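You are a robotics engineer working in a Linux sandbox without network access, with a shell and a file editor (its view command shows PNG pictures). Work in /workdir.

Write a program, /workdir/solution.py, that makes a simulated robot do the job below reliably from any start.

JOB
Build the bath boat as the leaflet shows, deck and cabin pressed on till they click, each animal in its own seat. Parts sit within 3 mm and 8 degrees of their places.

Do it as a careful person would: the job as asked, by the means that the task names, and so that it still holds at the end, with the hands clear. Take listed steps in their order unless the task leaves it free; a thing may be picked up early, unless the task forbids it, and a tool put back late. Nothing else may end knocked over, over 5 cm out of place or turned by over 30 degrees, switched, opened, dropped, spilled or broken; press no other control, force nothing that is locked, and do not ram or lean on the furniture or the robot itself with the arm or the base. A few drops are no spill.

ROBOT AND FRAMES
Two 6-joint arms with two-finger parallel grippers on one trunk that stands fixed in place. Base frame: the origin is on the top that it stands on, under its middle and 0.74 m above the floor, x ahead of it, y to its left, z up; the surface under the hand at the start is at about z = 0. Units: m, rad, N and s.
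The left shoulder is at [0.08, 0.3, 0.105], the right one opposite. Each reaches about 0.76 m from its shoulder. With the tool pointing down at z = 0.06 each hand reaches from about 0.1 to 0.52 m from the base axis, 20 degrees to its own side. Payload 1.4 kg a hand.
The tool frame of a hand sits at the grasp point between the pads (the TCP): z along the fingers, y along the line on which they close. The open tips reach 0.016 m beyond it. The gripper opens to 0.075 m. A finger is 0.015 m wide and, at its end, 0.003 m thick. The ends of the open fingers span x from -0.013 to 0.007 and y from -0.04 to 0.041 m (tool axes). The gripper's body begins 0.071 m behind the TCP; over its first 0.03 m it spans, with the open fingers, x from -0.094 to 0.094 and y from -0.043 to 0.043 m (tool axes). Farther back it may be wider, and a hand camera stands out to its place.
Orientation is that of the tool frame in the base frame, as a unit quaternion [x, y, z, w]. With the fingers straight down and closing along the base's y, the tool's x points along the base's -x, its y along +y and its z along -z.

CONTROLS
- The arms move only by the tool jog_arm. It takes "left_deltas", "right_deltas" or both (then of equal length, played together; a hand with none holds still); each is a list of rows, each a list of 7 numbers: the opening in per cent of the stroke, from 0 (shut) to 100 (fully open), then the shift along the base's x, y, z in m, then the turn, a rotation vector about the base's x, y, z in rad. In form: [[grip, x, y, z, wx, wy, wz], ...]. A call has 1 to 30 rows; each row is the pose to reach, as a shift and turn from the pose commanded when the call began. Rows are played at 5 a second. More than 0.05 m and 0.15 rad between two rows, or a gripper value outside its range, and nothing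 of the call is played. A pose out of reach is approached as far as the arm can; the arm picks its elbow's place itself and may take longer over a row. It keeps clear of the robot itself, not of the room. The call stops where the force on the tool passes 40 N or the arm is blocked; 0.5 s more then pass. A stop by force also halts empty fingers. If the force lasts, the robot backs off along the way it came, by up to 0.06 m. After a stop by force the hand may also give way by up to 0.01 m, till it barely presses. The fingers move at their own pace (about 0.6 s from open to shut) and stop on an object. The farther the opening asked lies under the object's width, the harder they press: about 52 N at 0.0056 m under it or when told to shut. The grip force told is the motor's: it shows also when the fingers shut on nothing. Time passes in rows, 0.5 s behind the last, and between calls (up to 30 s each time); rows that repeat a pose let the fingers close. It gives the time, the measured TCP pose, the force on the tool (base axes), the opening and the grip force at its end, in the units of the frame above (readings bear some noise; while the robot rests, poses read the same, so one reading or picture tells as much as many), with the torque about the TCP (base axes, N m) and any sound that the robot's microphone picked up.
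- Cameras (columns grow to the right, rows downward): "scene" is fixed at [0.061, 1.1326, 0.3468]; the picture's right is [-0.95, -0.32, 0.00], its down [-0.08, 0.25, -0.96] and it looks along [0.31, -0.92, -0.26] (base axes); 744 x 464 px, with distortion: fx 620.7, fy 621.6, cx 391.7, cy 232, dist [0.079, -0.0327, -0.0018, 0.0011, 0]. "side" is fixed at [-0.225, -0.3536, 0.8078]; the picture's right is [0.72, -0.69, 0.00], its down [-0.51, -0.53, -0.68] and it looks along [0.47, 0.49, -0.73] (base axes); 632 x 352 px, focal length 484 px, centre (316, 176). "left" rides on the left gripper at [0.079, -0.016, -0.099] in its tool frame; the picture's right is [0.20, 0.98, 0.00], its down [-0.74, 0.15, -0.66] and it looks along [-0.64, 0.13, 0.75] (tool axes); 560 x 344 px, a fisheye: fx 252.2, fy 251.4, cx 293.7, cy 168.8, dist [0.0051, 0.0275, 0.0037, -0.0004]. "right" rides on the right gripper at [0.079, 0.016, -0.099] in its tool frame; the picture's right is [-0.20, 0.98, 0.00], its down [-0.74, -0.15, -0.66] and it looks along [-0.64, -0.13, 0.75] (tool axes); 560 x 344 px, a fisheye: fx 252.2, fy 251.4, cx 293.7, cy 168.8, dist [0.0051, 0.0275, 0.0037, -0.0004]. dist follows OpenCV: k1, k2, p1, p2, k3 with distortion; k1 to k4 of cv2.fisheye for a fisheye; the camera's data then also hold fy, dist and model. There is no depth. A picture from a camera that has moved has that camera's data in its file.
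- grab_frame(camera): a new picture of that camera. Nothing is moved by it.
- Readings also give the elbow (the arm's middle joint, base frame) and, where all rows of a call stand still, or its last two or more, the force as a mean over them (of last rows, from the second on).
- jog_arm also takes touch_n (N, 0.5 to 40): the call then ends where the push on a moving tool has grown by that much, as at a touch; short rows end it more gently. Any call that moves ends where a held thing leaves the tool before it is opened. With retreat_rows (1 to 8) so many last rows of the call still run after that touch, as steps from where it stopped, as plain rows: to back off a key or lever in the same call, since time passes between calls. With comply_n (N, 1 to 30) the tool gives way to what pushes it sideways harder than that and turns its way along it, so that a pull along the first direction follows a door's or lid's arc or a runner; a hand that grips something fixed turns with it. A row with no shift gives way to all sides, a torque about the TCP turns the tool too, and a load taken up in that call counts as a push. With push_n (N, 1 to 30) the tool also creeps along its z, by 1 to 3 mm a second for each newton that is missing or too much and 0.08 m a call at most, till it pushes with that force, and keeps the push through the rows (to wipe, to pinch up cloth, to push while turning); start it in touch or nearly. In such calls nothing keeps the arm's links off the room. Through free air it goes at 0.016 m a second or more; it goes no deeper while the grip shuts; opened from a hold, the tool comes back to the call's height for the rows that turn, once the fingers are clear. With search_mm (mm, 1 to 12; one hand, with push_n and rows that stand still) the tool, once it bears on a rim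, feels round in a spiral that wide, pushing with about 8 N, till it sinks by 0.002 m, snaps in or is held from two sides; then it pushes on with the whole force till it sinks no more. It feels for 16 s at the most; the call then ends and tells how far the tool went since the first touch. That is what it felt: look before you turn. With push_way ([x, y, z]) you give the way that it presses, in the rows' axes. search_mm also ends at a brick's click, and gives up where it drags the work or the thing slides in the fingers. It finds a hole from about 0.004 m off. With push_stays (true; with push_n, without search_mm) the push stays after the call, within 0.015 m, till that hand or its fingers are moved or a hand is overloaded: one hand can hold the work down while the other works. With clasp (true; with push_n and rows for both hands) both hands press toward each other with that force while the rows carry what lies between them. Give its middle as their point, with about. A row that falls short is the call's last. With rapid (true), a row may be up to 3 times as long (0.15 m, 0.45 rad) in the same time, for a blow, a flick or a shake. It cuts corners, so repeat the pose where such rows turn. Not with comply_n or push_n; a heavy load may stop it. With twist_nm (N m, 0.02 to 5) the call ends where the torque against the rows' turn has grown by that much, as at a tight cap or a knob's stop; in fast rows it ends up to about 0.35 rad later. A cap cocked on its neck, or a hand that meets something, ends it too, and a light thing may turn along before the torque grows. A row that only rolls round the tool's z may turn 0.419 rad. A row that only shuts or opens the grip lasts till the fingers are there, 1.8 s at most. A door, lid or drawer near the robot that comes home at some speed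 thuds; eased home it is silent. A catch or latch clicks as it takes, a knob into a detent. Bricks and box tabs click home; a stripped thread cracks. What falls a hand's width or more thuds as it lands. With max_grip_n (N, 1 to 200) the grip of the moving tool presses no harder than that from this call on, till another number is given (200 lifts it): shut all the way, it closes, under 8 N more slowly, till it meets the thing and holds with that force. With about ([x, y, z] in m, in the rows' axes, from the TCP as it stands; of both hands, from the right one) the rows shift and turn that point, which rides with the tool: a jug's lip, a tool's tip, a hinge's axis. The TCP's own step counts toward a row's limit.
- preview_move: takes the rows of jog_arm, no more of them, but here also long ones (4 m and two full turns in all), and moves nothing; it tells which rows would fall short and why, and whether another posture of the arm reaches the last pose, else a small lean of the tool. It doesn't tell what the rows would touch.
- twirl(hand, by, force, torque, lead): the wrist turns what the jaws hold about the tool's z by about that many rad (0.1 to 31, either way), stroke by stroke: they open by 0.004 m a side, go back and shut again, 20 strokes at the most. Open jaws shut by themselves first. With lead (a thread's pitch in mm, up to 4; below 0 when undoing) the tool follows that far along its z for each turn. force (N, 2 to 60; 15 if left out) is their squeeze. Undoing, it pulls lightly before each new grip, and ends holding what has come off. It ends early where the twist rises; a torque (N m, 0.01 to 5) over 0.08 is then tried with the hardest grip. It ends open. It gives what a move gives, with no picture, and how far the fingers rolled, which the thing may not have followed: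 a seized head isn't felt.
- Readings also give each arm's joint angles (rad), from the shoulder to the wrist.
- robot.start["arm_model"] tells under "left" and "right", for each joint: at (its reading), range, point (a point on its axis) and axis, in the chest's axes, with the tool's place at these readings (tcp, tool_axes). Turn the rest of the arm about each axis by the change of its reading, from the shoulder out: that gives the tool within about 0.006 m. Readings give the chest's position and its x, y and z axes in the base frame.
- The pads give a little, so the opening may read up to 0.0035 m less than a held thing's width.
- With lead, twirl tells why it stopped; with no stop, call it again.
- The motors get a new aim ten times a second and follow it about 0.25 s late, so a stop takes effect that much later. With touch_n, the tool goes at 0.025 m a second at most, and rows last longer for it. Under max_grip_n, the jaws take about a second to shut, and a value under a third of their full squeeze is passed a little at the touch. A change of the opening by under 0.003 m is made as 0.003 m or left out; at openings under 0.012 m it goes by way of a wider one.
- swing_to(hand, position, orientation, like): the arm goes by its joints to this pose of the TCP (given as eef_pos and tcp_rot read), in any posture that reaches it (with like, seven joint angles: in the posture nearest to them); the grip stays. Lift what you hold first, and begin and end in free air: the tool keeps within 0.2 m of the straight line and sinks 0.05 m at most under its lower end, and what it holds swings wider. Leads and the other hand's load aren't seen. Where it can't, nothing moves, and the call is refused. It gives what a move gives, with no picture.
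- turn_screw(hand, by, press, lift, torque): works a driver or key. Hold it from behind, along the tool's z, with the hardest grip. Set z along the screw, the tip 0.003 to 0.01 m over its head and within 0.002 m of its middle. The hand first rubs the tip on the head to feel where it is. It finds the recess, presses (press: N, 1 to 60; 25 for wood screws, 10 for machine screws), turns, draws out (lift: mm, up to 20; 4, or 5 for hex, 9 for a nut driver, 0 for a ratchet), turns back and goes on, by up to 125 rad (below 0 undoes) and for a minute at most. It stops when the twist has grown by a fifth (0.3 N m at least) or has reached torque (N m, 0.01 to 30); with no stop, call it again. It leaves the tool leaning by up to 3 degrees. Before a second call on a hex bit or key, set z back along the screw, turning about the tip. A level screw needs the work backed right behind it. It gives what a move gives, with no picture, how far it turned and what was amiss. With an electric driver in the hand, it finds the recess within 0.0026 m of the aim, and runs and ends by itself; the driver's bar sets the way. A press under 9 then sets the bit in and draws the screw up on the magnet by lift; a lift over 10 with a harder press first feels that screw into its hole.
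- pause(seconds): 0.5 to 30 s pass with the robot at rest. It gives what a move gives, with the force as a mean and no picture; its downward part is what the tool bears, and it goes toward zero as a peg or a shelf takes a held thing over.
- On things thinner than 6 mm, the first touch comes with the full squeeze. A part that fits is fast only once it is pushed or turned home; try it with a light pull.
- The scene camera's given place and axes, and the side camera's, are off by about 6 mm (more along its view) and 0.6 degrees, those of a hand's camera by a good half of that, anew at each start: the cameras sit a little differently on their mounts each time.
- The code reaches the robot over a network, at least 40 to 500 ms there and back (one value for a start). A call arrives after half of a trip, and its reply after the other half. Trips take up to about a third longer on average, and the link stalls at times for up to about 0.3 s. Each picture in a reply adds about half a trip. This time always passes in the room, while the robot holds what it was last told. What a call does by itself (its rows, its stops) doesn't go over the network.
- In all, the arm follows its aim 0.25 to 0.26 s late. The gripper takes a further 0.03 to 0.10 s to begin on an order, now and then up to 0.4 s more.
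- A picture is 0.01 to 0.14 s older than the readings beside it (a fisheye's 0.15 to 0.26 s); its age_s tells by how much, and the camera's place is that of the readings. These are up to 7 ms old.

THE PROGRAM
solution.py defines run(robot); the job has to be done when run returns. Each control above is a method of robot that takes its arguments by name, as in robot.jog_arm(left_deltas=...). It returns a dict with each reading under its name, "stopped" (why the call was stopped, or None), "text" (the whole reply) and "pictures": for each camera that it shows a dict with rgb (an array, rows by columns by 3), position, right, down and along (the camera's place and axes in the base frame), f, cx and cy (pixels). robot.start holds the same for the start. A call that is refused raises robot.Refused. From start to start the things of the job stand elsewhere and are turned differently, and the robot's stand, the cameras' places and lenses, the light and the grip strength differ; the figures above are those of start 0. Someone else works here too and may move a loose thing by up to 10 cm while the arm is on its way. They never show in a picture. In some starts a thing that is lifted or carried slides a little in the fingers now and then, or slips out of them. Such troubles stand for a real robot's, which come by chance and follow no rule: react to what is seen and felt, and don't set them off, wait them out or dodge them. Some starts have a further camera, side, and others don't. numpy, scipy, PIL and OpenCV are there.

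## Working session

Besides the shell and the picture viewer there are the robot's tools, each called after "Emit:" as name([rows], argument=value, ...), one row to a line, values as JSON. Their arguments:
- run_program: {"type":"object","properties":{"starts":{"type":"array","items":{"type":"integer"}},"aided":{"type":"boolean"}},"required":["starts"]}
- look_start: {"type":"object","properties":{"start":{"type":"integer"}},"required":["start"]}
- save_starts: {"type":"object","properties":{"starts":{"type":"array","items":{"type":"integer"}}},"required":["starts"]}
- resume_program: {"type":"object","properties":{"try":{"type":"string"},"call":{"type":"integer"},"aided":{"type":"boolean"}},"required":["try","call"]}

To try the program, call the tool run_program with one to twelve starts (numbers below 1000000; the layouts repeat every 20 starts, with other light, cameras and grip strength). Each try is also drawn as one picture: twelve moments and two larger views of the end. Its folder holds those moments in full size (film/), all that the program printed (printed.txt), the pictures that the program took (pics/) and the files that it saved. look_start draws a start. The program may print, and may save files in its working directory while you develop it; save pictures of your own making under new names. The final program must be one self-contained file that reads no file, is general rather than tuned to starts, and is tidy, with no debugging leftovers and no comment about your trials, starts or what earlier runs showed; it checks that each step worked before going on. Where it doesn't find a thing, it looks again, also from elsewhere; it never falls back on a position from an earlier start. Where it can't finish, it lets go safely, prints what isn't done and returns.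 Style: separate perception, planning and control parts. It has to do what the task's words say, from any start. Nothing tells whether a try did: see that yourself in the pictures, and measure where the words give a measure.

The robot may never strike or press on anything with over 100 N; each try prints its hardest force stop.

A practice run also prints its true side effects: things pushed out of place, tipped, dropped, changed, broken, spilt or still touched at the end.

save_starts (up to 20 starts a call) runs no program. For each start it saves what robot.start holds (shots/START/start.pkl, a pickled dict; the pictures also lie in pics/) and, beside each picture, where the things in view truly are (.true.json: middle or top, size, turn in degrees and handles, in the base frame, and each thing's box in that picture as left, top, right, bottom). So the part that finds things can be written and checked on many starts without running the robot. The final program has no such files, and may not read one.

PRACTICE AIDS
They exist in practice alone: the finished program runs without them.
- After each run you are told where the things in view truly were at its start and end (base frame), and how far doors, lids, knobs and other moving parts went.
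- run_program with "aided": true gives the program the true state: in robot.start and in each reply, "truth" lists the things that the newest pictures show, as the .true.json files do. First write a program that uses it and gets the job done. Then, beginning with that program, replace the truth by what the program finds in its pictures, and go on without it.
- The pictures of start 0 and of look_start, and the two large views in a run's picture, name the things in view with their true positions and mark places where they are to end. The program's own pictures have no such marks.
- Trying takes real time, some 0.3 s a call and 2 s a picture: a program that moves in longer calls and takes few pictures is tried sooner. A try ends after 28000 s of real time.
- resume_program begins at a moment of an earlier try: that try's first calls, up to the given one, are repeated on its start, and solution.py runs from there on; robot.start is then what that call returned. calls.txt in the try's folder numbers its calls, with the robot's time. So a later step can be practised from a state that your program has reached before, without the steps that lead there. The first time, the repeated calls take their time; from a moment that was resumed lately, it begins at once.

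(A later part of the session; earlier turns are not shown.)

```bash
cd /workdir; cat src/60_job.py src/40_room.py
```

```text
# ======================================================================================
# The job
# ======================================================================================


class Builder:
    """Goes through the leaflet's steps, and takes up again whatever goes wrong."""

    PATIENCE = 24  # how many setbacks one step may have
    SUSPICION = 6  # after so many, a part may not lie as believed

    def __init__(self, robot):
        self.worker = Worker(robot)
        self.world, self.driver = self.worker.world, self.worker.driver
        self.hull = self.world.parts["hull"]
        self.done, self.cleared = set(), set()
        self.setbacks = dict.fromkeys(self.world.parts.values(), 0)
        self.hop, self.streak = None, 0  # the hop under way, and the setbacks since one went well

    @property
    def undone(self):
        return [part for part in self.world.parts.values() if part not in self.done]

    def build(self):
        while self.undone and self.setbacks[part := self.undone[0]] < self.PATIENCE:
            with self._working_on(part):
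                self._advance(part)
                self.streak = 0
            with self._working_on(part):
                self._inspect()

    def clear_hands(self):
        for arm in self.world.arms.values():
            self._wind_up(arm)

    @contextlib.contextmanager
    def _working_on(self, part):
        """Recover from what goes wrong meanwhile, and count it against a step."""
        self.hop = None
        try:
            yield
        except MISHAPS as mishap:
            print(f"At the {part.name}: {mishap}.")
            note("mishap", "" if isinstance(mishap, Setback) else __import__("traceback").format_exc())
            self._recover()
            self._count_setback(part, getattr(mishap, "gravity", 1))

    def _count_setback(self, part, gravity):
        if part.loose and self.setbacks[part] % self.SUSPICION + gravity >= self.SUSPICION:
            self._seek_anew(part)
        self.setbacks[part] += gravity
        self.streak += max(gravity, 1)

    def _seek_anew(self, part):
        part.lose()
        self.worker.scout.renew(part.frame[:3, 3])

    def _advance(self, part):
        """Make one hop that serves a step."""
        self.worker.survey(self.world.parts.values())
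        self._find([self.hull] + [part] * (not part.seated))
        if part.seated:
            return self._verify(part)
        self.hop = hop = next(filter(None, self._options(part)), None)
        note("==", part.name, hop and hop.part.name, hop and hop_text(self.world, hop.part, hop))
        if hop is None and part is self.hull and not part.held:
            return self.done.add(part)
        if hop is None:
            self.worker.examine([part])
            raise Setback("no grasp is in reach", 3)
        if not hop.part.held:
            if hop.site is not None:
                self.worker.check_site(hop)
            self.worker.pick(hop)
        if hop.site is None:
            Seating(self.worker, hop).carry_out()
            return self._verify(part, self.worker.look(hop.arm))
        self.worker.put_down(hop)
        self.setbacks[part] += 0.5
        if part is self.hull:
            self.done.add(part)
        elif hop.part is not part:
            self.cleared.add(hop.part)

    def _options(self, part):
        """Plan hops for a step, the best first: with its own part, or with one that is, or will be, in the way."""
        world, others = self.world, [other for other in self.undone if other is not part]
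        held = [other for other in others if other.held]
        open_hull = not world.parts["deck"].seated
        listing = open_hull and not standing(self.hull.frame)
        if part is self.hull or self.hull.held:
            yield plan_berth(world, self.hull)
        elif held:
            yield plan_clearing(world, held[0])
        elif part.held:
            plans = (plan_clearing, plan_hop) if listing or self.streak >= 3 else (plan_hop, plan_clearing)
            yield from (plan(world, part) for plan in plans)
        else:
            if listing:
                yield plan_berth(world, self.hull)
            movable = [other for other in others if other.loose and other not in self.cleared]
            yield from (plan_clearing(world, other) for other in others
                        if other.perched or other in movable and boxed_in(world, other))
            yield plan_hop(world, part)
            yield from (plan_clearing(world, other) for other in hindrances(world, part) if other in movable)
            if open_hull:
                yield plan_berth(world, self.hull)

    def _find(self, parts):
        for _ in range(2):
            self.worker.survey(parts)
            lost = [part for part in parts if not part.found]
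            if not lost:
                return
            for part in lost:
                part.stray = 2.0
            self.worker.scout.renew()
        raise Setback(f"the {lost[0].name} isn't to be seen", 6)

    def _verify(self, part, look=None):
        """See that a part that has been let go sits as it should; a figure, from two sides."""
        views_due = 1 + part.design.figure
        for attempt in range(4):
            seen = look is not None and part in look.fits
            views_due -= seen
            note("seated", seen, show6(seat_error(self.world, part)))
            if seen and views_due <= 0 and sits_well(self.world, part):
                axes = lever(seat_of(self.world, part)[:3, :3].T, np.zeros(3))[:5]
                part.constrain(part.parent, axes, -seat_error(self.world, part)[:5], [0.7 * MM] * 3 + [0.7 * DEG] * 2)
                return self.done.add(part)
            if attempt < 3:
                part.loosen(spread(0.5, (1, 1, 4)) if seen and views_due > 0 else spread(1.5, 3))
                look = self.worker.examine([part])
        self._undo(part, seen)
        raise Setback(f"the {part.name} doesn't sit right", 0)

    def _inspect(self):
        """Look again at parts that pictures have spoken against, and at all of them in the end."""
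        suspects = [part for part in self.world.parts.values() if part in self.done and part.seated
                    and part.parent is not self.hull and not part.design.clicks
                    and (part.denials > 1 or not self.undone)]
        for part in suspects:
            part.loosen(spread(1, 2))
            part.denials = min(part.denials, 1)
        for _ in range(3 * bool(suspects)):
            self.worker.examine(suspects)
        for part in suspects:
            note("inspect", part.name, part.denials, show6(seat_error(self.world, part)))
            if part in self.done and (part.denials > 2 or not sits_well(self.world, part, 1.2)):
                print(f"The {part.name} has left its seat.")
                self._undo(part, seen=part.denials <= 2)

    def _undo(self, part, seen):
        """Take a part, and all on it, for loose again."""
        for other in self.world.parts.values():
            if other.parent is part:
                self._undo(other, seen)
        self.done.discard(part)
        self.setbacks[part] += 2
        part.hand_to(None, 0)
        if not seen:
            self._seek_anew(part)

    def _recover(self):
        """Bring the hands into the open, with what they still hold."""
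        if self.hop is not None:
            hop, grasps = self.hop, grasps_of(self.hop.part.design)
            gaps = np.minimum(*(grasps.gaps_from(grasps.tools[k]) for k in (hop.pick, hop.place)))
            hop.part.dislike[hop.arm.side] += 0.1 + 0.4 * np.exp(-gaps / 0.4)
        for arm in self.world.arms.values():
            with contextlib.suppress(*MISHAPS):
                self.driver.relax(arm)
            if arm.held and arm.width < SHUT:
                self._seek_anew(arm.held)
                arm.held = None
            elif arm.slipping:
                arm.held.loosen(spread(3, 8))
                arm.grip, arm.held.repeats = arm.width, 0
            with contextlib.suppress(*MISHAPS):
                self.worker.withdraw(arm)
        if self.hull.touched:
            self.hull.lay(2, 2)

    def _wind_up(self, arm):
        """Put down what a hand still holds, at worst where it came from, and take the hand away."""
        for attempt in range(3):
            try:
                if part := arm.held:
                    hop = plan_clearing(self.world, part) if attempt < 2 else None
                    self.worker.put_down(hop or Hop(part, arm, 0, 0, part.taken_from, 0))
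                return self.worker.park(arm, self.world.other(arm).links)
            except MISHAPS:
                self._recover()


def run(robot):
    builder = Builder(robot)
    try:
        builder.build()
    finally:
        builder.clear_hands()
    if builder.undone:
        print("Not done: " + ", ".join(part.name for part in builder.undone))
    else:
        print("The boat is built.")
# ======================================================================================
# Planning: clearance and paths
# ======================================================================================


def probes_on(mesh, spacing, margin, chosen=lambda points: slice(None)):
    """Small balls (x, y, z, radius) that cover a mesh. Spacing and margin are in mm."""
    points = mesh.skin(spacing * MM / 2)
    points = thinned(points[chosen(points)], spacing * MM)
    return np.c_[points, np.full(len(points), margin * MM)]


def beads(start, end, radius):
    count = int(norm(np.subtract(end, start)) / radius) + 2
    return np.c_[np.linspace(start, end, count), np.full(count, radius)] * MM


LINK_PROBES = {2: beads((0, 0, 60), (0, 0, 264), 58),
               3: np.r_[beads((0, 0, 10), (20, 0, 50), 62), beads((70, 0, 60), (245, 0, 60), 52)],
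               4: np.r_[beads((0, 0, 0), (0, 0, -70), 54), beads((40, 0, -74), (85, 0, -74), 50)]}
FINGER_PROBES = [np.r_[probes_on(mesh, 3, 0, lambda points: points[:, 2] > 0),
                       probes_on(mesh, 6, 1, lambda points: np.abs(points[:, 2] + 0.013) < 0.013),
                       probes_on(mesh, 11, 3, lambda points: points[:, 2] < -0.026)] for mesh in FINGERS]
PALM_PROBES = probes_on(PALM, 22, 7)
TALLEST_PART = 0.075
TIGHT, AMPLE = 1 * MM, 4 * MM  # the least gap that a hand may leave, and one that is enough
JOINT_PACE = np.array([0.4, 0.4, 0.3, 0.2, 0.17, 0.08])  # about how far (m) each joint moves the hand


def finger_probes(width):
    return np.concatenate([probes + [0, sign * width / 2, 0, 0] for probes, sign in zip(FINGER_PROBES, BOTH)])


def camera_probes(sign):
    return beads((-10, -16 * sign, -112), (87, -16 * sign, -108), 19)


@functools.lru_cache(32)
def load_probes(mesh):
    return probes_on(mesh, 3 + mesh.radius / MM / 15, 1)


def gaps_to(mesh, frame, points, radii, within=0.03):
    """For each set of balls, the least gap to a body, which may have a frame for each set."""
    centre = carry(frame, mesh.middle[None])
    near = norm(points - centre) < mesh.radius + radii + within
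    gaps = np.full(near.shape, within)
    if near.any():
        back = invert(frame)
        local = carry(back, points[near]) if frame.ndim == 2 else carry(back, points)[near]
        gaps[near] = mesh.distance(local) - np.broadcast_to(radii, near.shape)[near]
    return np.minimum(gaps.min(-1), within)


def guarded(gaps, margin, least=None):
    """Gaps less a margin, into which they may reach down to `least`: within it they count for little."""
    least = margin / 5 if least is None else least
    return np.maximum(gaps - margin, np.minimum((gaps - least) / ((margin - least) / AMPLE + 1), AMPLE))


class Room:
    """What one arm has to keep clear of, with its fingers open by `width` and perhaps a load."""

    def __init__(self, world, arm, width, load=None, without=()):
        self.arm, self.world = arm, world
        self.hand = np.r_[finger_probes(width), PALM_PROBES, camera_probes(arm.sign)]
        if load is not None:
            mesh, in_tool = load
            self.hand = np.r_[self.hand, np.c_[carry(in_tool, load_probes(mesh)[:, :3]), load_probes(mesh)[:, 3]]]
        self.bodies = [(thing.mesh, thing.frame, 0.025 * (thing is world.leaflet))
                       for thing in world.things if thing not in without and thing.root.parent is not arm]
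        self.bodies += [(guess.mesh, guess.frame, 0.005) for guess in world.guesses if guess.evidence > 0.8
                        and all(norm(guess.frame[:2, 3] - thing.frame[:2, 3]) > 0.03 for thing in world.things)]
        self.bodies += [(POST, np.eye(4), 0.02)]
        for other in world.arms.values():
            if other in without:
                self.bodies += [(SHOULDER_SPACE, other.links[0], 0.015)] * (other is not arm)
            elif other is not arm:
                self.avoid(other.links)

    @classmethod
    def as_it_is(cls, world, arm):
        return cls(world, arm, arm.width, arm.held and (world.whole_mesh(arm.held), arm.held.local))

    def avoid(self, links):
        """Keep clear of the other arm with its links at these frames."""
        self.bodies += [(mesh, frame, 0.025) for mesh, frame in zip(LINKS, links)] + [(HAND_SPACE, links[6], 0.015)]

    def clearance(self, joints):
        """The least gap, up to 3 cm, between the arm and all else for each row of joint readings."""
        return np.concatenate([self._clearance(joints[k:k + 200]) for k in range(0, len(joints), 200)] or [[]])

    def _clearance(self, joints):
        links = self.arm.links_at(joints)
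        hand = carry(links[:, 6], self.hand[:, :3])
        points = np.concatenate([hand] + [carry(links[:, k], probes[:, :3])
                                          for k, probes in LINK_PROBES.items()], 1)
        radii = np.concatenate([self.hand, *LINK_PROBES.values()])[:, 3]
        gaps = [np.min(points[..., 2] - radii, 1), guarded(np.min(self.world.before_wall(points) - radii, 1), 0.02)]
        low, high = points.min((0, 1)) - 0.12, points.max((0, 1)) + 0.12
        for mesh, frame, margin in self.bodies:
            middle = carry(frame, mesh.middle)
            if norm(middle - np.clip(middle, low, high)) < mesh.radius:
                gaps.append(guarded(gaps_to(mesh, frame, points, radii, 0.03 + margin), margin))
        return np.min(gaps + self._own_gaps(joints), 0)

    def _own_gaps(self, joints):
        """The gaps that the robot itself insists on. It goes by its readings."""
        links, probes = link_frames(self.arm.sign, joints), self.hand[self.hand[:, 2] > -0.13]
        hand = carry(links[:, 6], probes[:, :3])

        def gaps(mesh, frame):
            return gaps_to(mesh, frame, hand, probes[:, 3], 0.05)

        return [*(guarded(gaps(FOOT_SPACE, foot_of(sign)), 0.022, -0.006) for sign in BOTH),
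                *(guarded(gaps(LINKS[k], links[:, k]), 0.015, -0.008) for k in (1, 2)),
                gaps(LINKS[3], links[:, 3])]

    def heights(self, joints):
        tools = self.arm.links_at(joints)[:, 6]
        return np.min(tools[:, 2, :3] @ self.hand[:, :3].T, 1) + tools[:, 2, 3]

    def way_out(self, tool, way, gap):
        """How far the tool has to go one way from a pose to have that much room, or the most."""
        distances = np.arange(0, 0.09, 0.003)
        joints = self.arm.joints_for(pose(tool[:3, :3], tool[:3, 3] + np.outer(distances, way)))
        gaps = self.clearance(joints[np.logical_and.accumulate(np.isfinite(joints[:, 0]))])
        return distances[np.argmax(np.minimum(gaps, gap))] if len(gaps) else 0.0

    def route(self, start, goal, floor, margin):
        """Waypoints of a short path that keeps away from things and soon gets above `floor`, or None."""
        ends = np.array([start, goal])
        gaps, heights = np.minimum(self.clearance(ends), margin), self.heights(ends) - 0.01
        if gaps[1] < -1 * MM:
            return None
        gaps -= np.clip(0.4 * np.abs(gaps), 0.6 * MM, 3 * MM)

        def passable(joints):
            away = norm((joints[:, None] - ends) * JOINT_PACE)
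            return ((self.heights(joints) > np.minimum(floor, np.min(heights + 0.4 * away, 1)))
                    & (self.clearance(joints) > np.minimum(margin, np.min(gaps + 7.5 * margin * away, 1))))

        nodes = np.r_[ends, detours(start, goal)]
        nodes = nodes[passable(nodes)]
        lengths = norm((nodes[:, None] - nodes) * JOINT_PACE) + 0.01
        checked = np.zeros(lengths.shape, bool)
        for _ in range(400):
            before = dijkstra(lengths, indices=1, return_predecessors=True)[1]
            if before[0] < 0:
                return None
            path = [0]
            while path[-1] != 1:
                path.append(before[path[-1]])
            leg = next((leg for leg in zip(path, path[1:]) if not checked[leg]), None)
            if leg is None:
                return nodes[path]
            checked[leg] = checked[leg[::-1]] = True
            way = np.linspace(*nodes[list(leg)], int(norm((nodes[leg[0]] - nodes[leg[1]]) * JOINT_PACE) / 0.01) + 2)
            blocked = way[~passable(way)]
            if len(blocked):
                lengths += 0.05 * ~checked * (lengths > 0) * (legs_miss(nodes, blocked[len(blocked) // 2]) < 0.05)
                lengths[leg] = lengths[leg[::-1]] = 0
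        return None


def legs_miss(nodes, posture):
    """By how much the straight way between each two nodes misses a posture."""
    starts, ways = (nodes - posture) * JOINT_PACE, (nodes[:, None] - nodes) * JOINT_PACE
    shares = np.clip(-np.sum(starts * ways, -1) / (norm(ways) ** 2 + 1e-12), 0, 1)
    return norm(starts + shares[..., None] * ways)


def detours(start, goal, count=70):
    """Postures to go by: along the straight way, but raised, drawn in or turned."""
    share = np.clip(RANDOM.uniform(-0.5, 1.5, (count, 1)), 0, 1)
    size = np.linspace(0.1, 1, count)[:, None]
    raised = RANDOM.random((count, 1)) * [0, -0.5, -0.5, 0.7, 0, 0]
    drawn_in = RANDOM.random((count, 1)) ** 2 * [0, -1, 1, 0, 0, 0]
    turned = RANDOM.standard_normal((count, 6)) * [0.15, 0, 0, 0.25, 0.2, 0.5] * size
    return np.clip(start + share * (goal - start) + size * (raised + drawn_in + turned), SAFE_LOW, SAFE_HIGH)
```

```bash
cd /workdir; cat src/42_grasps.py src/50_driver.py; cat dev/e160.py
```

```text
# ======================================================================================
# Planning: grasps
# ======================================================================================


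@dataclasses.dataclass
class Pinch:
    """Two opposite faces of a part that the pads can hold. Lengths are in mm."""

    at: tuple  # the point between the pads
    width: float
    ways: tuple  # the headings (degrees) of the line along which the fingers may close
    depths: tuple  # how far the fingertips may go past that point, the best first
    cost: float = 0.0
    seats: bool = True  # whether it is fit to put the part into its seat


ACROSS, ALONG, ANY_WAY = (90, 270), (0, 180), tuple(range(0, 360, 15))
ANIMAL_PINCHES = [Pinch((0, 0, 15), 23.6, ANY_WAY, (5, 2)), Pinch((0, 0, 35.7), 24.1, ANY_WAY, (7, 3), 1.5)]
FUNNEL_PINCHES = [Pinch((0, 0, 29), 18.5, ANY_WAY, (10, 5, 2)), Pinch((0, 0, 16), 17.5, ANY_WAY, (5,), 0.3)]
PINCHES = {
    "hull": [Pinch((9.1, 0, 8), 24.5, ACROSS, (2.5,)), Pinch((9.1, 0, 8), 50, ALONG, (2.5,), 0.3)],
    "ballast": [Pinch((0, 0, 11), 17, ACROSS, (3, 1), 0.1), Pinch((0, 0, 11), 43.2, ALONG, (3, 1), 0.4)]
    + [Pinch((s * 16, 0, 11), 17, ACROSS, (3, 1), 1.5, False) for s in BOTH],
    "wheel": [Pinch((0, 0, 38.5), 42, ACROSS, (5, 3))]
    + [Pinch((0, s * 31, 22.5), 11.8, ALONG, (6,), 1.0) for s in BOTH],
    "deck": [Pinch((-22, 0, 15), 39.4, (90,), (4, 3)), Pinch((-22, 0, 15), 39.4, (270,), (4, 3), 1.5),
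             Pinch((-38.2, 0, 15), 51.6, ALONG, (4, 3), 0.4)]
    + [Pinch((x, y, 13), 30.6, ANY_WAY, (2.5,), 1.2 + x / 50, False) for x, y in SEATS.values()],
    "hood": [Pinch((0, y, 9), 51.8, ALONG, (6, 3), abs(y) / 30) for y in (0, -20, 20, -35, 35)],
    "cabin": [Pinch((0, 0, 24), 47.8, ACROSS, (8, 3)), Pinch((0, 0, 24), 59.8, ALONG, (8, 3), 0.2)],
    "roof": [Pinch((x, 0, 8.7), 53.6, ACROSS, (5,), abs(x) / 20) for x in (0, -20, 20)]
    + [Pinch((0, y, 8.7), 67.8, ALONG, (5,), 0.6 + abs(y) / 20) for y in (0, -15, 15)]
    + [Pinch((s * 22.1, 0, 18), 9.6, ANY_WAY, (5, 2), 1.5) for s in BOTH],
    "aft funnel": FUNNEL_PINCHES,
    "fore funnel": FUNNEL_PINCHES,
    "mast": [Pinch((0, 0, 8), 17.6, ANY_WAY, (4,)), Pinch((0, 0, 43), 6.8, ANY_WAY, (6,), 0.2),
             Pinch((0, 0, 32), 6.8, ANY_WAY, (6, 0), 0.2)],
    "lifebuoy": [Pinch((0, 0, 5), 31.6, ANY_WAY, (3, 1.5, 0))],
    "lion": ANIMAL_PINCHES + [Pinch((-2, 0, 35.7), 32, ACROSS, (6, 3), 2.0, False)],
    "giraffe": ANIMAL_PINCHES[:1] + [Pinch((0, 0, 57.6), 24.1, ANY_WAY, (7, 3), 1.5),
                                     Pinch((0, 0, 38), 13, ANY_WAY, (5,), 2.0, False)],
    "fox": ANIMAL_PINCHES,
}
SLEWS = {"mast": (-14, 0, 14)}  # a flag needs room on both sides: a touch would turn its mast
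LEANS = [*range(-180, 180, 10), -65, -55, -45, 45, 55]  # degrees about the line of closing
PICK_SLACK, RELEASE_SLACK = 0.011, 0.005  # how much wider than a part the fingers open


def in_fingers_way(points, width):
    """Which points, in the tool's frame, the fingers would sweep over as they close to `width`."""
    x, y, z = np.moveaxis(points / MM, -1, 0)
    levels, *columns = np.transpose(FINGER_SECTIONS)
    front, back, inner, outer, _ = (np.interp(z, levels, column) for column in columns)
    aside, margin = np.abs(y) - width / MM / 2, np.clip(0.2 * (levels[-1] - z) - 1, 0, 4)
    return ((z < levels[-1]) & (x > back - margin) & (x < front + margin)
            & (aside > inner + 2) & (aside < outer + PICK_SLACK / MM / 2 + margin))


class Grasps:
    """All the ways to hold a part: tool poses in its frame, with their widths and costs.

    Grasps that the part's symmetry makes alike share a family. A grasp's depth is how far the
    fingers reach past the part's near end.
    """

    def __init__(self, design):
        self.pinches = PINCHES[design.name]
        tools, widths, costs, kinds = [], [], [], []
        for number, pinch in enumerate(self.pinches):
            period = 360 if any(pinch.at[:2]) else 360 // (design.turns or 360)
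            for way, lean, depth in itertools.product(pinch.ways, LEANS, pinch.depths):
                turn = rot_z((way - 90) * DEG) @ rot_y(lean * DEG) @ DOWN
                lowest = min(turn[2, 2] * depth - 6 * abs(turn[2, 0]), -depth)
                at = (pinch.at - UP * (lowest + depth)) * MM
                tools.append(pose(turn, at) @ shift(z=depth * MM - FINGER_TIP))
                widths.append(pinch.width * MM)
                costs.append(pinch.cost + 0.06 * (pinch.depths[0] - depth))
                kinds.append((number, lean, depth, way % period))
        tools, widths = np.array(tools), np.array(widths)
        slews = np.array(SLEWS.get(design.name, [0])) * DEG
        skin = carry(pose(rot_z(slews)), probes_on(design.mesh, 2.5, 0)[:, :3]).reshape(-1, 3)
        fitting = design.mesh.distance(carry(tools, PALM_PROBES[:, :3])).min(1) > 0
        for k in np.flatnonzero(fitting):
            fitting[k] = not in_fingers_way(carry(invert(tools[k]), skin), widths[k]).any()
        self.tools, self.widths, self.costs = tools[fitting], widths[fitting], np.array(costs)[fitting]
        self.kinds = np.array(kinds)[fitting]
        self.families = np.unique(self.kinds, axis=0, return_inverse=True)[1].ravel()
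        points = carry(invert(self.tools), load_probes(design.mesh)[:, :3])
        ahead = (np.abs(points[..., 0] + 0.005) < 0.03) & (np.abs(points[..., 1]) < self.widths[:, None] / 2 + 0.02)
        self.depths = FINGER_TIP - np.where(ahead, points[..., 2], 0.01).min(1)

    def clear_table(self, frame):
        """Which grasps keep the hand above the table while the part has this pose."""
        tools, probes = frame @ self.tools, np.r_[finger_probes(self.widths.min()), PALM_PROBES, camera_probes(0)]
        return np.min(tools[:, 2, :3] @ probes[:, :3].T - probes[:, 3], 1) + tools[:, 2, 3] > TIGHT

    def shared(self, costs):
        """For each grasp, the least cost in its family."""
        least = np.full(self.families.max() + 1, np.inf)
        np.minimum.at(least, self.families, costs)
        return least[self.families]

    def pinch_of(self, index):
        return self.pinches[int(self.kinds[index, 0])]

    def gaps_from(self, tool):
        """How unlike a tool pose each grasp is; a centimetre counts as much as 0.2 rad."""
        return norm(difference(self.tools, tool) * [20, 20, 20, 1, 1, 1])


grasps_of = functools.cache(Grasps)
# ======================================================================================
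# Control: the motors
# ======================================================================================


class Setback(Exception):
    """Something didn't go as planned; the step is taken up again from what is then seen."""

    def __init__(self, reason, gravity=1):
        super().__init__(reason)
        self.gravity = gravity


MISHAPS = (Setback, ValueError, IndexError, RuntimeError, cv2.error)  # with what a poor picture can lead to


class Driver:
    """Moves the arms through joint readings, commanding each joint ahead by its friction."""

    FRICTION = np.array([5.4, 7.6, 11.5, 1, 3.5, 9.3]) / 1000  # how far a joint trails its command
    LOAD_FRICTION = np.array([0, 1.36, 0, 6.5, 6.2, 0]) / 1000  # and how much more for each N m on it
    SAG = np.array([0, -2, -1.7, -8.5, 7.5, 0]) / 1000  # how far it trails whichever way it runs
    STIFFNESS = np.array([80, 80, 80, 10, 10, 10])  # N m / rad
    RUN_UP = np.array([9, 20, 18, 18, 12, 9]) / 1000  # how far a joint must run to stop as expected
    TOUCH = 13  # N; an upward force on an open hand that friction doesn't account for

    def __init__(self, robot, world):
        self.robot, self.world = robot, world
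        self.commands = {side: arm.joints for side, arm in world.arms.items()}
        self.grips = dict.fromkeys(SIDES, 100.0)
        self.ways = {side: np.zeros(6) for side in SIDES}  # the way in which each joint is driven
        self.runs = {side: np.ones(6) for side in SIDES}  # the same in the last approach
        self.sags = dict.fromkeys(SIDES, self.SAG)  # as learnt in this posture
        self.practice = dict.fromkeys(SIDES, 0)  # from how many approaches
        self.reply, self.heard = robot.start, ""

    def friction(self, arm):
        return self.FRICTION + self.LOAD_FRICTION * np.abs(arm.torques)

    def lead(self, arm, ways):
        """How far ahead of its goal each joint is commanded when it runs a given way."""
        return self.sags[arm.side] + ways * self.friction(arm)

    def look(self, camera):
        return self.world.observe(camera, self.robot.grab_frame(camera=camera)["pictures"][camera])

    def send(self, arm, commands):
        """Play joint commands; a stop before their end is a setback."""
        if np.isnan(commands).any():
            raise Setback("a pose is out of reach")
        rows = [self.commands[arm.side]]
        for command in commands:
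            rows += list(self._steps(arm.sign, rows[-1], command))
        for begin in range(0, len(rows) - 1, 20):
            played = np.array(rows[begin:begin + 21])
            tools = ideal_tool(arm.sign, played)
            deltas = np.c_[np.full(len(tools) - 1, self.grips[arm.side]), difference(tools[1:], tools[0])]
            try:
                self.reply = self.robot.jog_arm(**{arm.side + "_deltas": deltas.tolist()})
            except self.robot.Refused as refusal:
                raise Setback(f"a move of the {arm.side} arm was refused") from refusal
            self.heard += str(self.reply.get("heard", ""))
            self._keep_track(arm, played, tools)
            self._check(arm, played[-1])

    def _keep_track(self, arm, rows, tools):
        """Work out what the arms are now commanded to, also where a move didn't run to its end."""
        self.commands[arm.side] = rows[-1]
        short = re.search(r"row (\d+): .*short by ([\d.]+) m and ([\d.]+) rad", self.reply["text"])
        if self.reply["stopped"]:
            self.commands = {side: World.joints_in(self.reply, side) for side in SIDES}
        elif short:
            last, joints = int(short[1]), World.joints_in(self.reply, arm.side)
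            step = norm(difference(tools[last], tools[last - 1]).reshape(2, 3)) @ (1, 0.2)
            lack = min((float(short[2]) + 0.2 * float(short[3])) / (step + 1e-9), 1)
            self.commands[arm.side] = np.clip(rows[last] + lack * (rows[last - 1] - rows[last]),
                                              joints + self.lead(arm, -1.5), joints + self.lead(arm, 1.5))
        self.world.read(self.reply, self.commands)

    def _check(self, arm, asked):
        """Make sure that a move has ended as it should."""
        if arm.slipping:
            raise Setback(f"the {arm.held.name} has slipped")
        if self.reply["stopped"]:
            raise Setback(f"the {arm.side} arm was stopped")
        if self.grips[arm.side] > 0 and self.reply[arm.side + "_wrist_force"][2] > self.TOUCH:
            arm.balks.append(arm.joints)
            raise Setback(f"the {arm.side} hand has come down on something")
        if np.abs(asked - self.commands[arm.side]).max() > 0.02:
            arm.balks.append(arm.joints)
            raise Setback(f"the {arm.side} arm fell short", 0.5)

    @staticmethod
    def _steps(sign, start, end):
        for count in itertools.count(2):
            rows = np.linspace(start, end, count)
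            tools = ideal_tool(sign, rows)
            steps = difference(tools[1:], tools[:-1])
            if norm(steps[:, :3]).max() < 0.042 and norm(steps[:, 3:]).max() < 0.125:
                return rows[1:]

    def follow(self, arm, rows):
        """Move through rows of readings."""
        ways, commands = self.ways[arm.side], []
        for step, row in zip(np.diff(rows, axis=0, prepend=arm.joints[None]), rows):
            ways[:] = np.where(np.abs(step) > 1e-4, np.sign(step), ways)
            commands.append(row + self.lead(arm, ways))
        self.send(arm, commands + commands[-1:])

    def travel(self, arm, goal, floor):
        """Go to a posture round all that is in the way. Tells whether there was a way."""
        room = Room.as_it_is(self.world, arm)
        for margin in (0.02, 0.012, 0.006, 0.003) if np.isfinite(goal).all() else ():
            route = room.route(arm.joints, goal, floor * margin / 0.02, margin)
            if route is not None:
                self.sags[arm.side], self.practice[arm.side] = self.SAG, 0
                self.follow(arm, np.concatenate([np.linspace(a, b, int(norm((b - a) * JOINT_PACE) / 0.04) + 2)[1:]
                                                 for a, b in zip(route, route[1:])]))
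                return True
        return False

    @staticmethod
    def line(arm, start, end, shares, ways):
        """The readings that take the tool along a straight line."""
        step = difference(end, start)
        return np.array([arm.fine_joints_for(nudge(start, share * step), ways) for share in shares])

    def glide(self, arm, end):
        """Move the tool in a straight line from where it is."""
        count = int(norm(end[:3, 3] - arm.frame[:3, 3]) / 0.007) + 2
        shares = np.r_[0, 0.02, np.linspace(0, 1, count)[1:]]
        rows = self.line(arm, arm.frame, end, shares, arm.drive)
        self.follow(arm, (rows - np.outer(1 - shares, rows[0] - arm.joints))[1:])

    def approach(self, arm, start, end, straight=0.0, learn=True):
        """Ease from `start` to `end`, each joint running one way, and learn from where it stops.

        Joints that have little to do take a run-up, which is over `straight` before the end.
        """
        side, length = arm.side, norm(end[:3, 3] - start[:3, 3])
        rates = (arm.joints_for(end) - arm.joints_for(start)) / length
        self.runs[side] = ways = np.where(np.abs(rates) > 0.15, np.sign(rates), self.runs[side])
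        times = np.linspace(0, 1, int(length / 0.007) + 7)
        shares = times ** 2 * (3 - 2 * times)
        rows = self.line(arm, start, end, shares, ways)
        run_up = np.maximum(self.RUN_UP - ways * (rows[-1] - rows[0]), 0)
        rows -= np.outer(np.maximum(1 - shares / (1 - straight / length), 0), ways * run_up)
        rows = ways * np.minimum.accumulate((ways * rows)[::-1])[::-1]
        count = int(norm(start[:3, 3] - arm.frame[:3, 3]) / 0.008) + 1
        back = self.line(arm, arm.frame, start, np.arange(1, count) / count, -ways).reshape(-1, 6)
        self.ways[side] = ways.copy()
        self.send(arm, [*(back + self.lead(arm, -ways * (np.abs(rates) > 0.15))),
                        *(rows[0] + self.lead(arm, share * ways) for share in (-1, -1, 0.5)),
                        *(np.r_[rows[1:], rows[-1:]] + self.lead(arm, ways))])
        if learn:
            note("overrun", ((arm.joints - rows[-1]) * 1000).round(), ways, show6(joint_twists(arm.sign, arm.links) @ (arm.joints - rows[-1])))
            self._learn(arm, arm.joints - rows[-1])

    def _learn(self, arm, overrun):
        """Share an overrun out between the commands having drifted, the sag in this posture, and chance.

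        Rows are relative, so what is lost of a move stays lost. That shows where a travel ends, in free air.
        """
        side = arm.side
        if not self.practice[side]:
            size = norm(joint_twists(arm.sign, arm.links) @ overrun / np.repeat([8 * MM, 2.7 * DEG], 3))
            drift = overrun * (size ** 2 + 0.15) / (size ** 2 + 1)
            self.commands[side], overrun = self.commands[side] + drift, overrun - drift
            self.world.read(self.reply, self.commands)
        self.practice[side] += 1
        chance = np.clip(overrun, -0.006, 0.006) * min(1 - 1 / (1 + self.practice[side]), 0.65)
        self.sags[side] = self.sags[side] - np.clip(overrun, -0.02, 0.02) + chance

    def carry_on(self, arm, start, end):
        """Go on along the line of the last approach, into touch or not."""
        ways = self.runs[arm.side]
        count = int(norm(end[:3, 3] - start[:3, 3]) / 0.002) + 2
        rows = self.line(arm, start, end, np.r_[np.linspace(0, 1, count)[1:], 1, 1], ways)
        self.send(arm, rows + self.lead(arm, ways))

    def press(self, arm, point, force):
        """Bear straight down through a point, commanding each joint ahead by its share of the load."""
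        load = -force * UP
        torques = np.r_[load, np.cross(point - arm.links[6, :3, 3], load)] @ joint_twists(arm.sign, arm.links)
        bend = torques / self.STIFFNESS
        goal = arm.joints + bend + self.lead(arm, np.clip(bend / self.friction(arm), -1, 1))
        self.send(arm, [*np.linspace(self.commands[arm.side], goal, 4)[1:], goal, goal])

    def relax(self, arm):
        """Stop pressing, and stay."""
        self.ways[arm.side] = np.zeros(6)
        self.send(arm, np.linspace(self.commands[arm.side], arm.joints + self.lead(arm, 0), 3)[1:])

    def set_fingers(self, arm, width):
        self.grips[arm.side] = float(np.clip(100 * width / STROKE, 0, 100))
        self.send(arm, [self.commands[arm.side]])
from load import *
import load
for f in sys.argv[1:]: load._load('dev/'+f)
for d in STEPS:
    g=load.grasps_of(d);up=g.clear_table(np.eye(4));seats=np.array([g.pinch_of(k).seats for k in range(len(up))])
    print(d.name,len(up),'upright',up.sum())
    for rest in d.mesh.rests:
        if rest[2,2]>0.97: continue
        u=g.clear_table(rest);both=(g.shared(np.where(u,0,np.inf))==0)&up
        tilt=np.degrees(np.arccos(-(rest@g.tools)[:,2,2]))
        print('   up in part',rest[2,:3].round(2),'lying',u.sum(),'both',both.sum(),sorted({tuple(int(v) for v in k[:2]) for k in g.kinds[both]})[:12])
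```

```bash
cd /workdir; cat runs/075_start369/printed.txt; sed -n 478,505p runs/075_start369/calls.txt | cut -c1-220; cat dev/e151.py; cat src/44_hops.py
```

```text
At the ballast: the left arm finds no way.
At the lion: the lion isn't seen where it was.
At the lion: no grasp is in reach.
At the lion: no grasp is in reach.
At the lion: no grasp is in reach.
At the lion: no grasp is in reach.
At the lion: no grasp is in reach.
At the lion: no grasp is in reach.
At the lion: no grasp is in reach.
At the lion: no grasp is in reach.
Not done: lion, giraffe, fox
478 1067.2 s jog_arm
479 1068.3 s jog_arm
480 1069.2 s jog_arm
481 1070.9 s jog_arm
482 1072.4 s jog_arm
483 1072.6 s grab_frame
484 1076.2 s jog_arm
485 1079.8 s jog_arm
486 1080.0 s grab_frame
487 1083.7 s jog_arm
488 1083.9 s grab_frame
489 1088.3 s jog_arm
490 1088.5 s grab_frame
491 1092.1 s jog_arm
492 1094.0 s jog_arm
493 1095.7 s jog_arm
494 1096.8 s jog_arm
495 1100.1 s jog_arm
496 1101.4 s jog_arm
497 1101.5 s grab_frame
498 1110.4 s jog_arm
499 1112.3 s jog_arm
500 1112.5 s grab_frame
501 1119.4 s jog_arm
502 1119.6 s grab_frame
503 1129.0 s jog_arm
504 1130.2 s jog_arm
505 1130.4 s grab_frame
# survey replays: e151.py TAG SEEDS STARTS [patch.py] ; prints the worst disagreement between neighbouring parts
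from load import *
import load
from PIL import Image
tag=sys.argv[1];seeds=eval(sys.argv[2]);starts=eval(sys.argv[3]);V='-v' in sys.argv
for f in sys.argv[4:]:
    if f.endswith('.py'): load._load('dev/'+f)
NOTES=[]
load.note=lambda *a:(NOTES.append(a[0]),V and a[0] and print('     ',*a))
def pic(f):
    d=json.load(open(f[:-4]+'.json'));d['rgb']=np.array(Image.open(f).convert('RGB'));return d
num=lambda f:int(os.path.basename(f).split('_')[0])
def errs(w,T):
    E={}
    for n,p in w.parts.items():
        if p.found:
            c=[k for k in T if k.split()[-1]==n.split()[-1]]
            if c:
                k=min(c,key=lambda k:norm(T[k][:2,3]-p.frame[:2,3]));E[n]=(p.frame[:2,3],p.frame[:2,3]-T[k][:2,3])
    return E
for st in starts:
  run=glob.glob('/workdir/runs/05[0-6]_start%d'%st)[0];T=shot_truth(st)
  for seed in seeds:
    load.RANDOM.bit_generator.state=np.random.default_rng(seed).bit_generator.state;NOTES.clear();t0=time.time()
    s=shot_start(st)
    for cam in s['pictures']: s['pictures'][cam]={**s['pictures'][cam],**pic(run+'/pics/000_%s.png'%cam)}
    w=load.World(s)
    def show(t,k):
        if V: print(t,'fits',','.join('%s%d'%(x.name.split()[-1][:3],f.support*100) for x,f in k.fits.items()),'DEN',[x.name for x in k.denied],'|',part_errors(w,T),flush=True)
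    for name,p in sorted(s['pictures'].items(),key=lambda i:i[0] in SIDES): show(name,w.observe(name,p))
    n=0
    for f in sorted(glob.glob(run+'/pics/*.png'),key=num):
        if num(f)>0:
            name=os.path.basename(f)[:-4].split('_')[1];p=pic(f);arm=w.arms[name]
            tool=View(p).pose@invert(w.cameras[name].mount)
            if tool[2,3]<0.105 or n>=14: break
            j=ideal_joints(arm.sign,tool);arm.read(j,np.sign(j-arm.joints));n+=1
            show(os.path.basename(f),w.observe(name,p))
    E=errs(w,T);pairs=sorted(((norm(E[a][1]-E[b][1])/MM,a,b) for a in E for b in E if a<b and norm(E[a][0]-E[b][0])<0.35 and max(norm(E[a][1]),norm(E[b][1]))<0.05),reverse=True)
    print('%s %d seed%d pics%d found%d far%d worst %.0f %s/%s  p90 %.1f rec%d %.0fs'%(tag,st,seed,n,len(E),sum(norm(e[1])>0.05 for e in E.values()),*pairs[0],np.percentile([p[0] for p in pairs],90),NOTES.count('recovered'),time.time()-t0),flush=True)
# ======================================================================================
# Planning: how a part gets to its seat
# ======================================================================================

LIFT = 0.012  # how far a part is raised from the table, or stays above its entry, in transit
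STANDOFF = 0.012  # how far from a part the fingertips wait
HOP_COST = 2.0


def seat_error(world, part):
    """The step from a part's seat to the part, in the seat's axes, its symmetry allowed for."""
    local, turns = invert(seat_of(world, part)) @ part.frame, part.design.turns
    yaw = wrap(heading(local) * turns) / turns if turns else 0
    return difference(local, pose(rot_z(heading(local) - yaw)))


def sits_well(world, part, leeway=1.0):
    """Whether a part is at its seat, as far as it can be told."""
    error = seat_error(world, part) / leeway
    doubt = np.diag(world.belief.doubt(part.jacobian_against(part.parent)))
    return (norm(error[:3]) < 2.2 * MM + math.sqrt(doubt[:3].max()) / 2
            and norm(error[3:] * [1, 1, 1.25]) < 5 * DEG + math.sqrt(doubt[3:].max()))


def raised(frames, height):
    return shift(z=height) @ frames


def backed(tools, distance):
    return pose(tools[..., :3, :3], tools[..., :3, 3] - tools[..., :3, 2] * np.asarray(distance)[..., None])


def strain(joints, balks=()):
    """How awkward postures are, the more so near one that an arm balked at; infinite out of bounds."""
    room = np.minimum(joints - SAFE_LOW, SAFE_HIGH - joints)
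    cost = np.sum(np.maximum(1 - room / [0.3, 0.3, 0.35, 0.1, 0.4, 0.3], 0) ** 2, -1)
    cost += 0.05 * joints[..., 5] ** 2 + 0.3 * (joints[..., 4] - np.pi / 2) ** 2
    cost += 20 * np.maximum(0.75 - joints[..., 2], 0)  # a nearly straight arm neither steers nor feels well
    cost += sum(4 * np.exp(-(norm((joints - balk) * JOINT_PACE) / 0.08) ** 2) for balk in balks)
    return np.where(np.all(room > 0, -1), cost, np.inf)


class Station:
    """A place where a part is picked up or put down, and what each grasp would cost there.

    It may also be a stack of places at which the part lies in the same way.
    """

    def __init__(self, world, part, frame, lift=LIFT, slack=PICK_SLACK, care=1.0):
        self.world, self.part, self.frame = world, part, frame
        self.lift, self.slack, self.care = lift, slack, care
        self.grasps = grasps_of(part.design)
        self.usable = self.grasps.clear_table(frame.reshape(-1, 4, 4)[0])
        self.gone, self.added = world.group(part), []  # things to think away, and bodies to think there

    def postures(self, arm, chosen):
        """The joints at the grasp, at the lift and at the standoff."""
        tools = self.frame[..., None, :, :] @ self.grasps.tools[chosen]
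        standoffs = self.grasps.depths[chosen] + 2 * STANDOFF
        return arm.joints_for(np.array([tools, raised(tools, self.lift), backed(tools, standoffs)]))

    def reach_costs(self, arm, chosen):
        upward = (self.frame[..., None, 2:3, :3] @ self.grasps.tools[chosen, :3, 2:3])[..., 0, 0]
        costs = strain(self.postures(arm, chosen), arm.balks).max(0) + 2.5 * self.care * (1 + upward)
        return np.where(self.usable[chosen], costs, np.inf)

    def bare_costs(self):
        """The cost of every grasp for the better arm, were nothing in the way."""
        return np.min([self.reach_costs(arm, slice(None)) for arm in self.world.arms.values()], 0)

    def costs(self, arm, chosen=None):
        """The cost of every grasp, or of the chosen ones, with all that stands around."""
        costs = np.full(len(self.grasps.tools), np.inf)
        chosen = np.flatnonzero(self.usable) if chosen is None else chosen
        costs[chosen] = self.reach_costs(arm, chosen)
        for width in np.unique(self.grasps.widths[np.isfinite(costs)]):
            same = np.flatnonzero(np.isfinite(costs) & (self.grasps.widths == width))
            shut, wide = (self._room(arm, min(width + slack, STROKE)) for slack in (-1 * MM, self.slack))
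            grasp, lift, standoff = self.postures(arm, same)
            gaps = np.ones(len(same))
            for room, postures in ((wide, grasp), (shut, grasp), (wide, standoff), (shut, lift)):
                left = gaps > TIGHT
                gaps[left] = np.minimum(gaps[left], room.clearance(postures[left]))
            costs[same] += np.where(gaps > TIGHT, 0.75 * (AMPLE / np.clip(gaps, TIGHT, AMPLE) - 1) ** 1.5, np.inf)
        return costs

    def least_cost(self):
        return min(np.min(self.costs(arm) + self.grasps.costs) for arm in self.world.arms.values())

    def _room(self, arm, width):
        room = Room(self.world, arm, width, without=[*self.gone, *self.world.arms.values()])
        room.bodies += self.added
        return room


def seat_station(world, part):
    station = Station(world, part, seat_of(world, part), part.design.entry * MM + 2 * LIFT, RELEASE_SLACK,
                      care=6.0 if part.design.clicks else 2.0)
    station.usable &= [station.grasps.pinch_of(k).seats for k in range(len(station.usable))]
    return station


@dataclasses.dataclass
class Hop:
    """One pick and place. The two grasps differ by a turn of the part that changes nothing."""

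    part: Thing
    arm: ArmModel
    pick: int
    place: int
    site: np.ndarray  # where the part is put on the table, or None for its seat
    cost: float


def cheapest(hops):
    possible = [hop for hop in hops if hop is not None and np.isfinite(hop.cost)]
    return min(possible, key=lambda hop: hop.cost, default=None)


def best_hop(part, arm, pick_costs, place_costs, site=None):
    grasps = grasps_of(part.design)
    totals = pick_costs + grasps.shared(place_costs) + grasps.costs
    pick = np.argmin(totals)
    place = np.argmin(np.where(grasps.families == grasps.families[pick], place_costs, np.inf))
    return Hop(part, arm, pick, place, site, totals[pick])


def free_sites(world, part, rest, spacing=0.025):
    """Poses on the table, lying as in `rest`, that leave room around a part, and how cramped each is."""
    x, y = np.meshgrid(np.arange(-0.1, 0.7, spacing), np.arange(-0.7, 0.7, spacing))
    spots = np.c_[x.ravel(), y.ravel(), np.zeros(x.size)]
    spots = spots[world.table.surely_inside(spots, world.things) > 0.01]
    turns = np.arange(0, 360 // (part.design.turns or 360) if rest[2, 2] > 0.97 else 360, 15) * DEG
    sites = pose(rot_z(turns), spots[:, None]).reshape(-1, 4, 4) @ rest
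    probes = load_probes(part.mesh)[:, :3]
    outline = probes[np.unique((carry(rest, probes)[:, :2] / 0.016).round() + 0.0, axis=0, return_index=True)[1]]
    points = carry(sites, outline)[..., :2]
    gaps = world.table.surely_inside(points, world.things).min(1) + 0.055
    room = np.full(len(sites), 0.07)
    bodies = [(thing.mesh, thing.frame, thing.root.name in ("hull", "leaflet"))
              for thing in world.things if thing.root is not part]
    bodies += [(LINKS[0], arm.links[0], False) for arm in world.arms.values()] + [(POST, np.eye(4), True)]
    for tall in (False, True):
        taken = np.concatenate([carry(frame, load_probes(mesh)[:, :3]) for mesh, frame, kind in bodies if kind == tall])
        left = gaps > 0.022
        apart = cKDTree(taken[taken[:, 2] < 0.15, :2]).query(points[left], distance_upper_bound=0.12)[0].min(1)
        gaps[left], room[left] = np.minimum(gaps[left], apart), np.minimum(room[left], apart / (1 + 0.6 * tall))
    return sites[gaps > 0.022], 3 * (1 - room[gaps > 0.022] / 0.07) ** 2


def room_at(world, part, site):
    """The least gap that a part at a site would leave to the other things."""
    probes = load_probes(part.mesh)
    return min(gaps_to(thing.mesh, thing.frame, carry(site, probes[:, :3]), probes[:, 3])
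               for thing in world.things if thing.root is not part)


def kindred(grasps, costs, most=30):
    """The grasps of the families that cost least, and of a sample of the others."""
    order = np.argsort(costs + grasps.costs)[:np.isfinite(costs).sum()]
    families = list(dict.fromkeys(grasps.families[order]))
    families = families[:most // 2] + families[most // 2::max(2 * len(families) // most, 1)]
    return np.flatnonzero(np.isin(grasps.families, families))


def pick_costs(world, part):
    """For each arm, what each grasp costs as the part stands; in a hand, only its grasp counts."""
    if not part.held:
        station = Station(world, part, raised(part.frame, 0 if part.perched else -part.bottom))
        return {arm: station.costs(arm) + part.dislike[arm.side] for arm in world.arms.values()}
    gaps = grasps_of(part.design).gaps_from(invert(part.local))
    return {arm: np.where((gaps == gaps.min()) & (arm is part.parent), 0, np.inf) for arm in world.arms.values()}


def plan_hop(world, part):
    """The next hop on the cheapest way to a part's seat, straight or by way of the table."""
    grasps, arms = grasps_of(part.design), world.arms.values()
    picks = pick_costs(world, part)
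    seats = {arm: seat_station(world, part).costs(arm) + part.dislike[arm.side] for arm in arms}
    straight = cheapest(best_hop(part, arm, picks[arm], seats[arm]) for arm in arms)
    picking, seating = (min(np.min(costs[arm] + grasps.costs) for arm in arms) for costs in (picks, seats))
    if straight and straight.cost <= picking + seating + HOP_COST or picking + seating == np.inf:
        return straight
    roundabout = np.where(grasps.clear_table(np.eye(4)), seating + 3 * HOP_COST, np.inf)
    onward = {arm: np.minimum(seats[arm], roundabout) for arm in arms}
    rests = [np.eye(4)] + [part.rest] * bool(part.rest[2, 2] < 0.97)
    return cheapest([straight] + [hop_to_table(world, part, rest, picks, onward) for rest in rests])


def hop_to_table(world, part, rest, picks, onward):
    """The best hop to a site, given what each arm's grasps cost before it and after it."""
    sites, crowding = free_sites(world, part, rest)
    if len(sites) == 0:
        return None
    stations = Station(world, part, sites)
    grasps, barred = stations.grasps, stations.grasps.shared(np.where(stations.usable, 0, np.inf))
    ends = [{arm: (costs, kindred(grasps, costs + barred)) for arm, costs in end.items()} for end in (picks, onward)]
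    hopes, best = HOP_COST + crowding + sum(hopes_at(stations, end) for end in ends), None
    for _ in range(30):
        k = np.argmin(hopes)
        if hopes[k] >= (best.cost - 0.3 if best else np.inf):
            break
        station = Station(world, part, sites[k])
        there, further = (cheapest(best_hop(part, arm, costs, station.costs(arm, chosen), sites[k])
                                   for arm, (costs, chosen) in end.items()) for end in ends)
        if there and further:
            there.cost += further.cost + HOP_COST + crowding[k]
            best = cheapest([best, there])
        hopes += np.exp(-norm(difference(sites, sites[k]) * [30, 30, 30, 2, 2, 2]))
        hopes[k] = np.inf
    return best


def hopes_at(stations, end):
    """For a stack of sites, the least that a hop between each and one end can cost."""
    grasps, hopes = stations.grasps, np.full(len(stations.frame), np.inf)
    for arm, (costs, chosen) in end.items():
        for family in np.unique(grasps.families[chosen]):
            members = np.flatnonzero(grasps.families == family)
            usable = members[stations.usable[members]]
            here = stations.reach_costs(arm, usable).min(1, initial=np.inf)
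            hopes = np.minimum(hopes, here + np.min(costs[members] + grasps.costs[members]))
    return hopes


def plan_clearing(world, part):
    """A hop that takes a part to where there is room for it."""
    anyhow = dict.fromkeys(world.arms.values(), np.zeros(len(grasps_of(part.design).tools)))
    return hop_to_table(world, part, part.rest, pick_costs(world, part), anyhow)


def boxed_in(world, part):
    """Whether the growing boat will make a loose part much harder to pick up than it is now."""
    hull, earlier = world.parts["hull"], STEPS[1:STEPS.index(part.design)]
    near = 0.1 if Station(world, part, part.frame).bare_costs().min() < 0.6 else 0.25
    if hull.mesh.distance(carry(invert(hull.frame), part.frame[:3, 3])) > near:
        return False
    later = Station(world, part, part.frame)
    later.gone += [world.parts[design.name] for design in earlier]
    later.added += [(design.mesh, hull.frame @ nominal_frame(design), 0) for design in earlier]
    return later.least_cost() > Station(world, part, part.frame).least_cost() + HOP_COST


def hindrances(world, part):
    """The loose parts near a part or its seat, the nearest first."""
    places = np.array([part.frame[:3, 3], seat_of(world, part)[:3, 3]])
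    gaps = {other: other.mesh.distance(carry(invert(other.frame), places)).min()
            for other in world.parts.values() if other.loose and other.design.base and other is not part}
    return sorted((other for other in gaps if gaps[other] < 0.1), key=gaps.get)


def nominal_frame(design):
    """Where a part belongs, in the hull's frame."""
    if design.base is None:
        return np.eye(4)
    base = next(other for other in STEPS if other.name == design.base)
    return nominal_frame(base) @ shift(*np.array(design.seat) * MM)


def obstruction(world, part, berths):
    """How much harder the hull makes it to pick up a part, for each of a stack of hull poses."""
    grasps, probes = grasps_of(part.design), np.r_[PALM_PROBES, camera_probes(0), finger_probes(0.04)[::8]]
    costs = Station(world, part, part.frame).bare_costs() + grasps.costs
    order = np.argsort(costs)[:np.isfinite(costs).sum()]
    extra = np.full(len(berths), 15.0)
    for k in order[np.unique((np.linspace(0, 1, 25) ** 2 * len(order) * 0.99).astype(int))[:len(order)]]:
        points = carry(part.frame @ grasps.tools[k], probes[:, :3])
        low = points[:, 2] < max(0.06, points[:, 2].min() + 1 * MM)
        gaps = gaps_to(world.parts["hull"].mesh, berths, points[low], probes[low, 3])
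        extra = np.minimum(extra, costs[k] - costs[order[0]] + np.interp(gaps, (3 * MM, 15 * MM), (15, 0)))
    return extra


def build_costs(world, berths):
    """Roughly what it would cost to build the boat, for each of a stack of hull poses."""
    total = np.zeros(len(berths))
    towers = [(POST, np.eye(4))] + [(SHOULDER_SPACE, arm.links[0]) for arm in world.arms.values()]
    towers += [(LEAFLET.mesh, world.leaflet.frame)] * world.leaflet.found
    for part in world.parts.values():
        if part.loose and part.design.base:
            grasps, seats = grasps_of(part.design), berths @ nominal_frame(part.design)
            pinch, lean, depth, way = grasps.kinds.T
            plain = np.flatnonzero((grasps.costs < 0.45) & np.isin(lean, (-30, 0, 30)) & (way % 45 == 0)
                                   & (depth == [grasps.pinches[int(k)].depths[0] for k in pinch]))
            picks = {arm: np.full(len(grasps.costs), np.inf) for arm in world.arms.values()}
            for arm, costs in picks.items():
                costs[plain] = Station(world, part, part.frame).reach_costs(arm, plain)
            station = Station(world, part, seats, care=6.0 if part.design.clicks else 2.0)
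            straight = hopes_at(station, {arm: (costs, plain) for arm, costs in picks.items()})
            seating = hopes_at(station, {arm: (np.zeros(len(costs)), plain) for arm, costs in picks.items()})
            picking = min(3, *(costs.min() for costs in picks.values()))
            total += np.minimum(np.minimum(straight, picking + HOP_COST + seating), 15)
            total += obstruction(world, part, berths)
            apart = world.parts["hull"].mesh.distance(carry(invert(berths), part.frame[None, :3, 3]))[:, 0]
            total += HOP_COST * np.clip(2 - (apart - part.mesh.radius / 2) / 0.03, 0, 1)
            for mesh, frame in towers:
                total += 40 * (0.14 - gaps_to(mesh, frame, seats[:, None, :3, 3] + 0.06 * UP, 0, 0.14))
    return total


def plan_berth(world, hull):
    """A hop that takes the hull to where the boat is clearly easier to build, or None."""
    grasps, picks = grasps_of(hull.design), pick_costs(world, hull)
    sites, crowding = free_sites(world, hull, np.eye(4))
    if len(sites) == 0:
        return None
    end = {arm: (costs, kindred(grasps, costs)) for arm, costs in picks.items()}
    moving = hopes_at(Station(world, hull, sites), end) + crowding
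    fair = RANDOM.permutation(np.flatnonzero(np.isfinite(moving)))[:900]
    totals = build_costs(world, np.r_[hull.frame[None], sites[fair]])
    staying, totals = totals[0] if hull.loose and standing(hull.frame) else np.inf, totals[1:] + moving[fair]
    note("berth", round(staying, 1), len(fair), np.sort(totals)[:3].round(1))
    for k in fair[np.argsort(totals)[:min(20, np.sum(totals < staying - 2 * HOP_COST))]]:
        station = Station(world, hull, sites[k])
        hop = cheapest(best_hop(hull, arm, costs, station.costs(arm, chosen), sites[k])
                       for arm, (costs, chosen) in end.items())
        if hop:
            return hop
    return None
```

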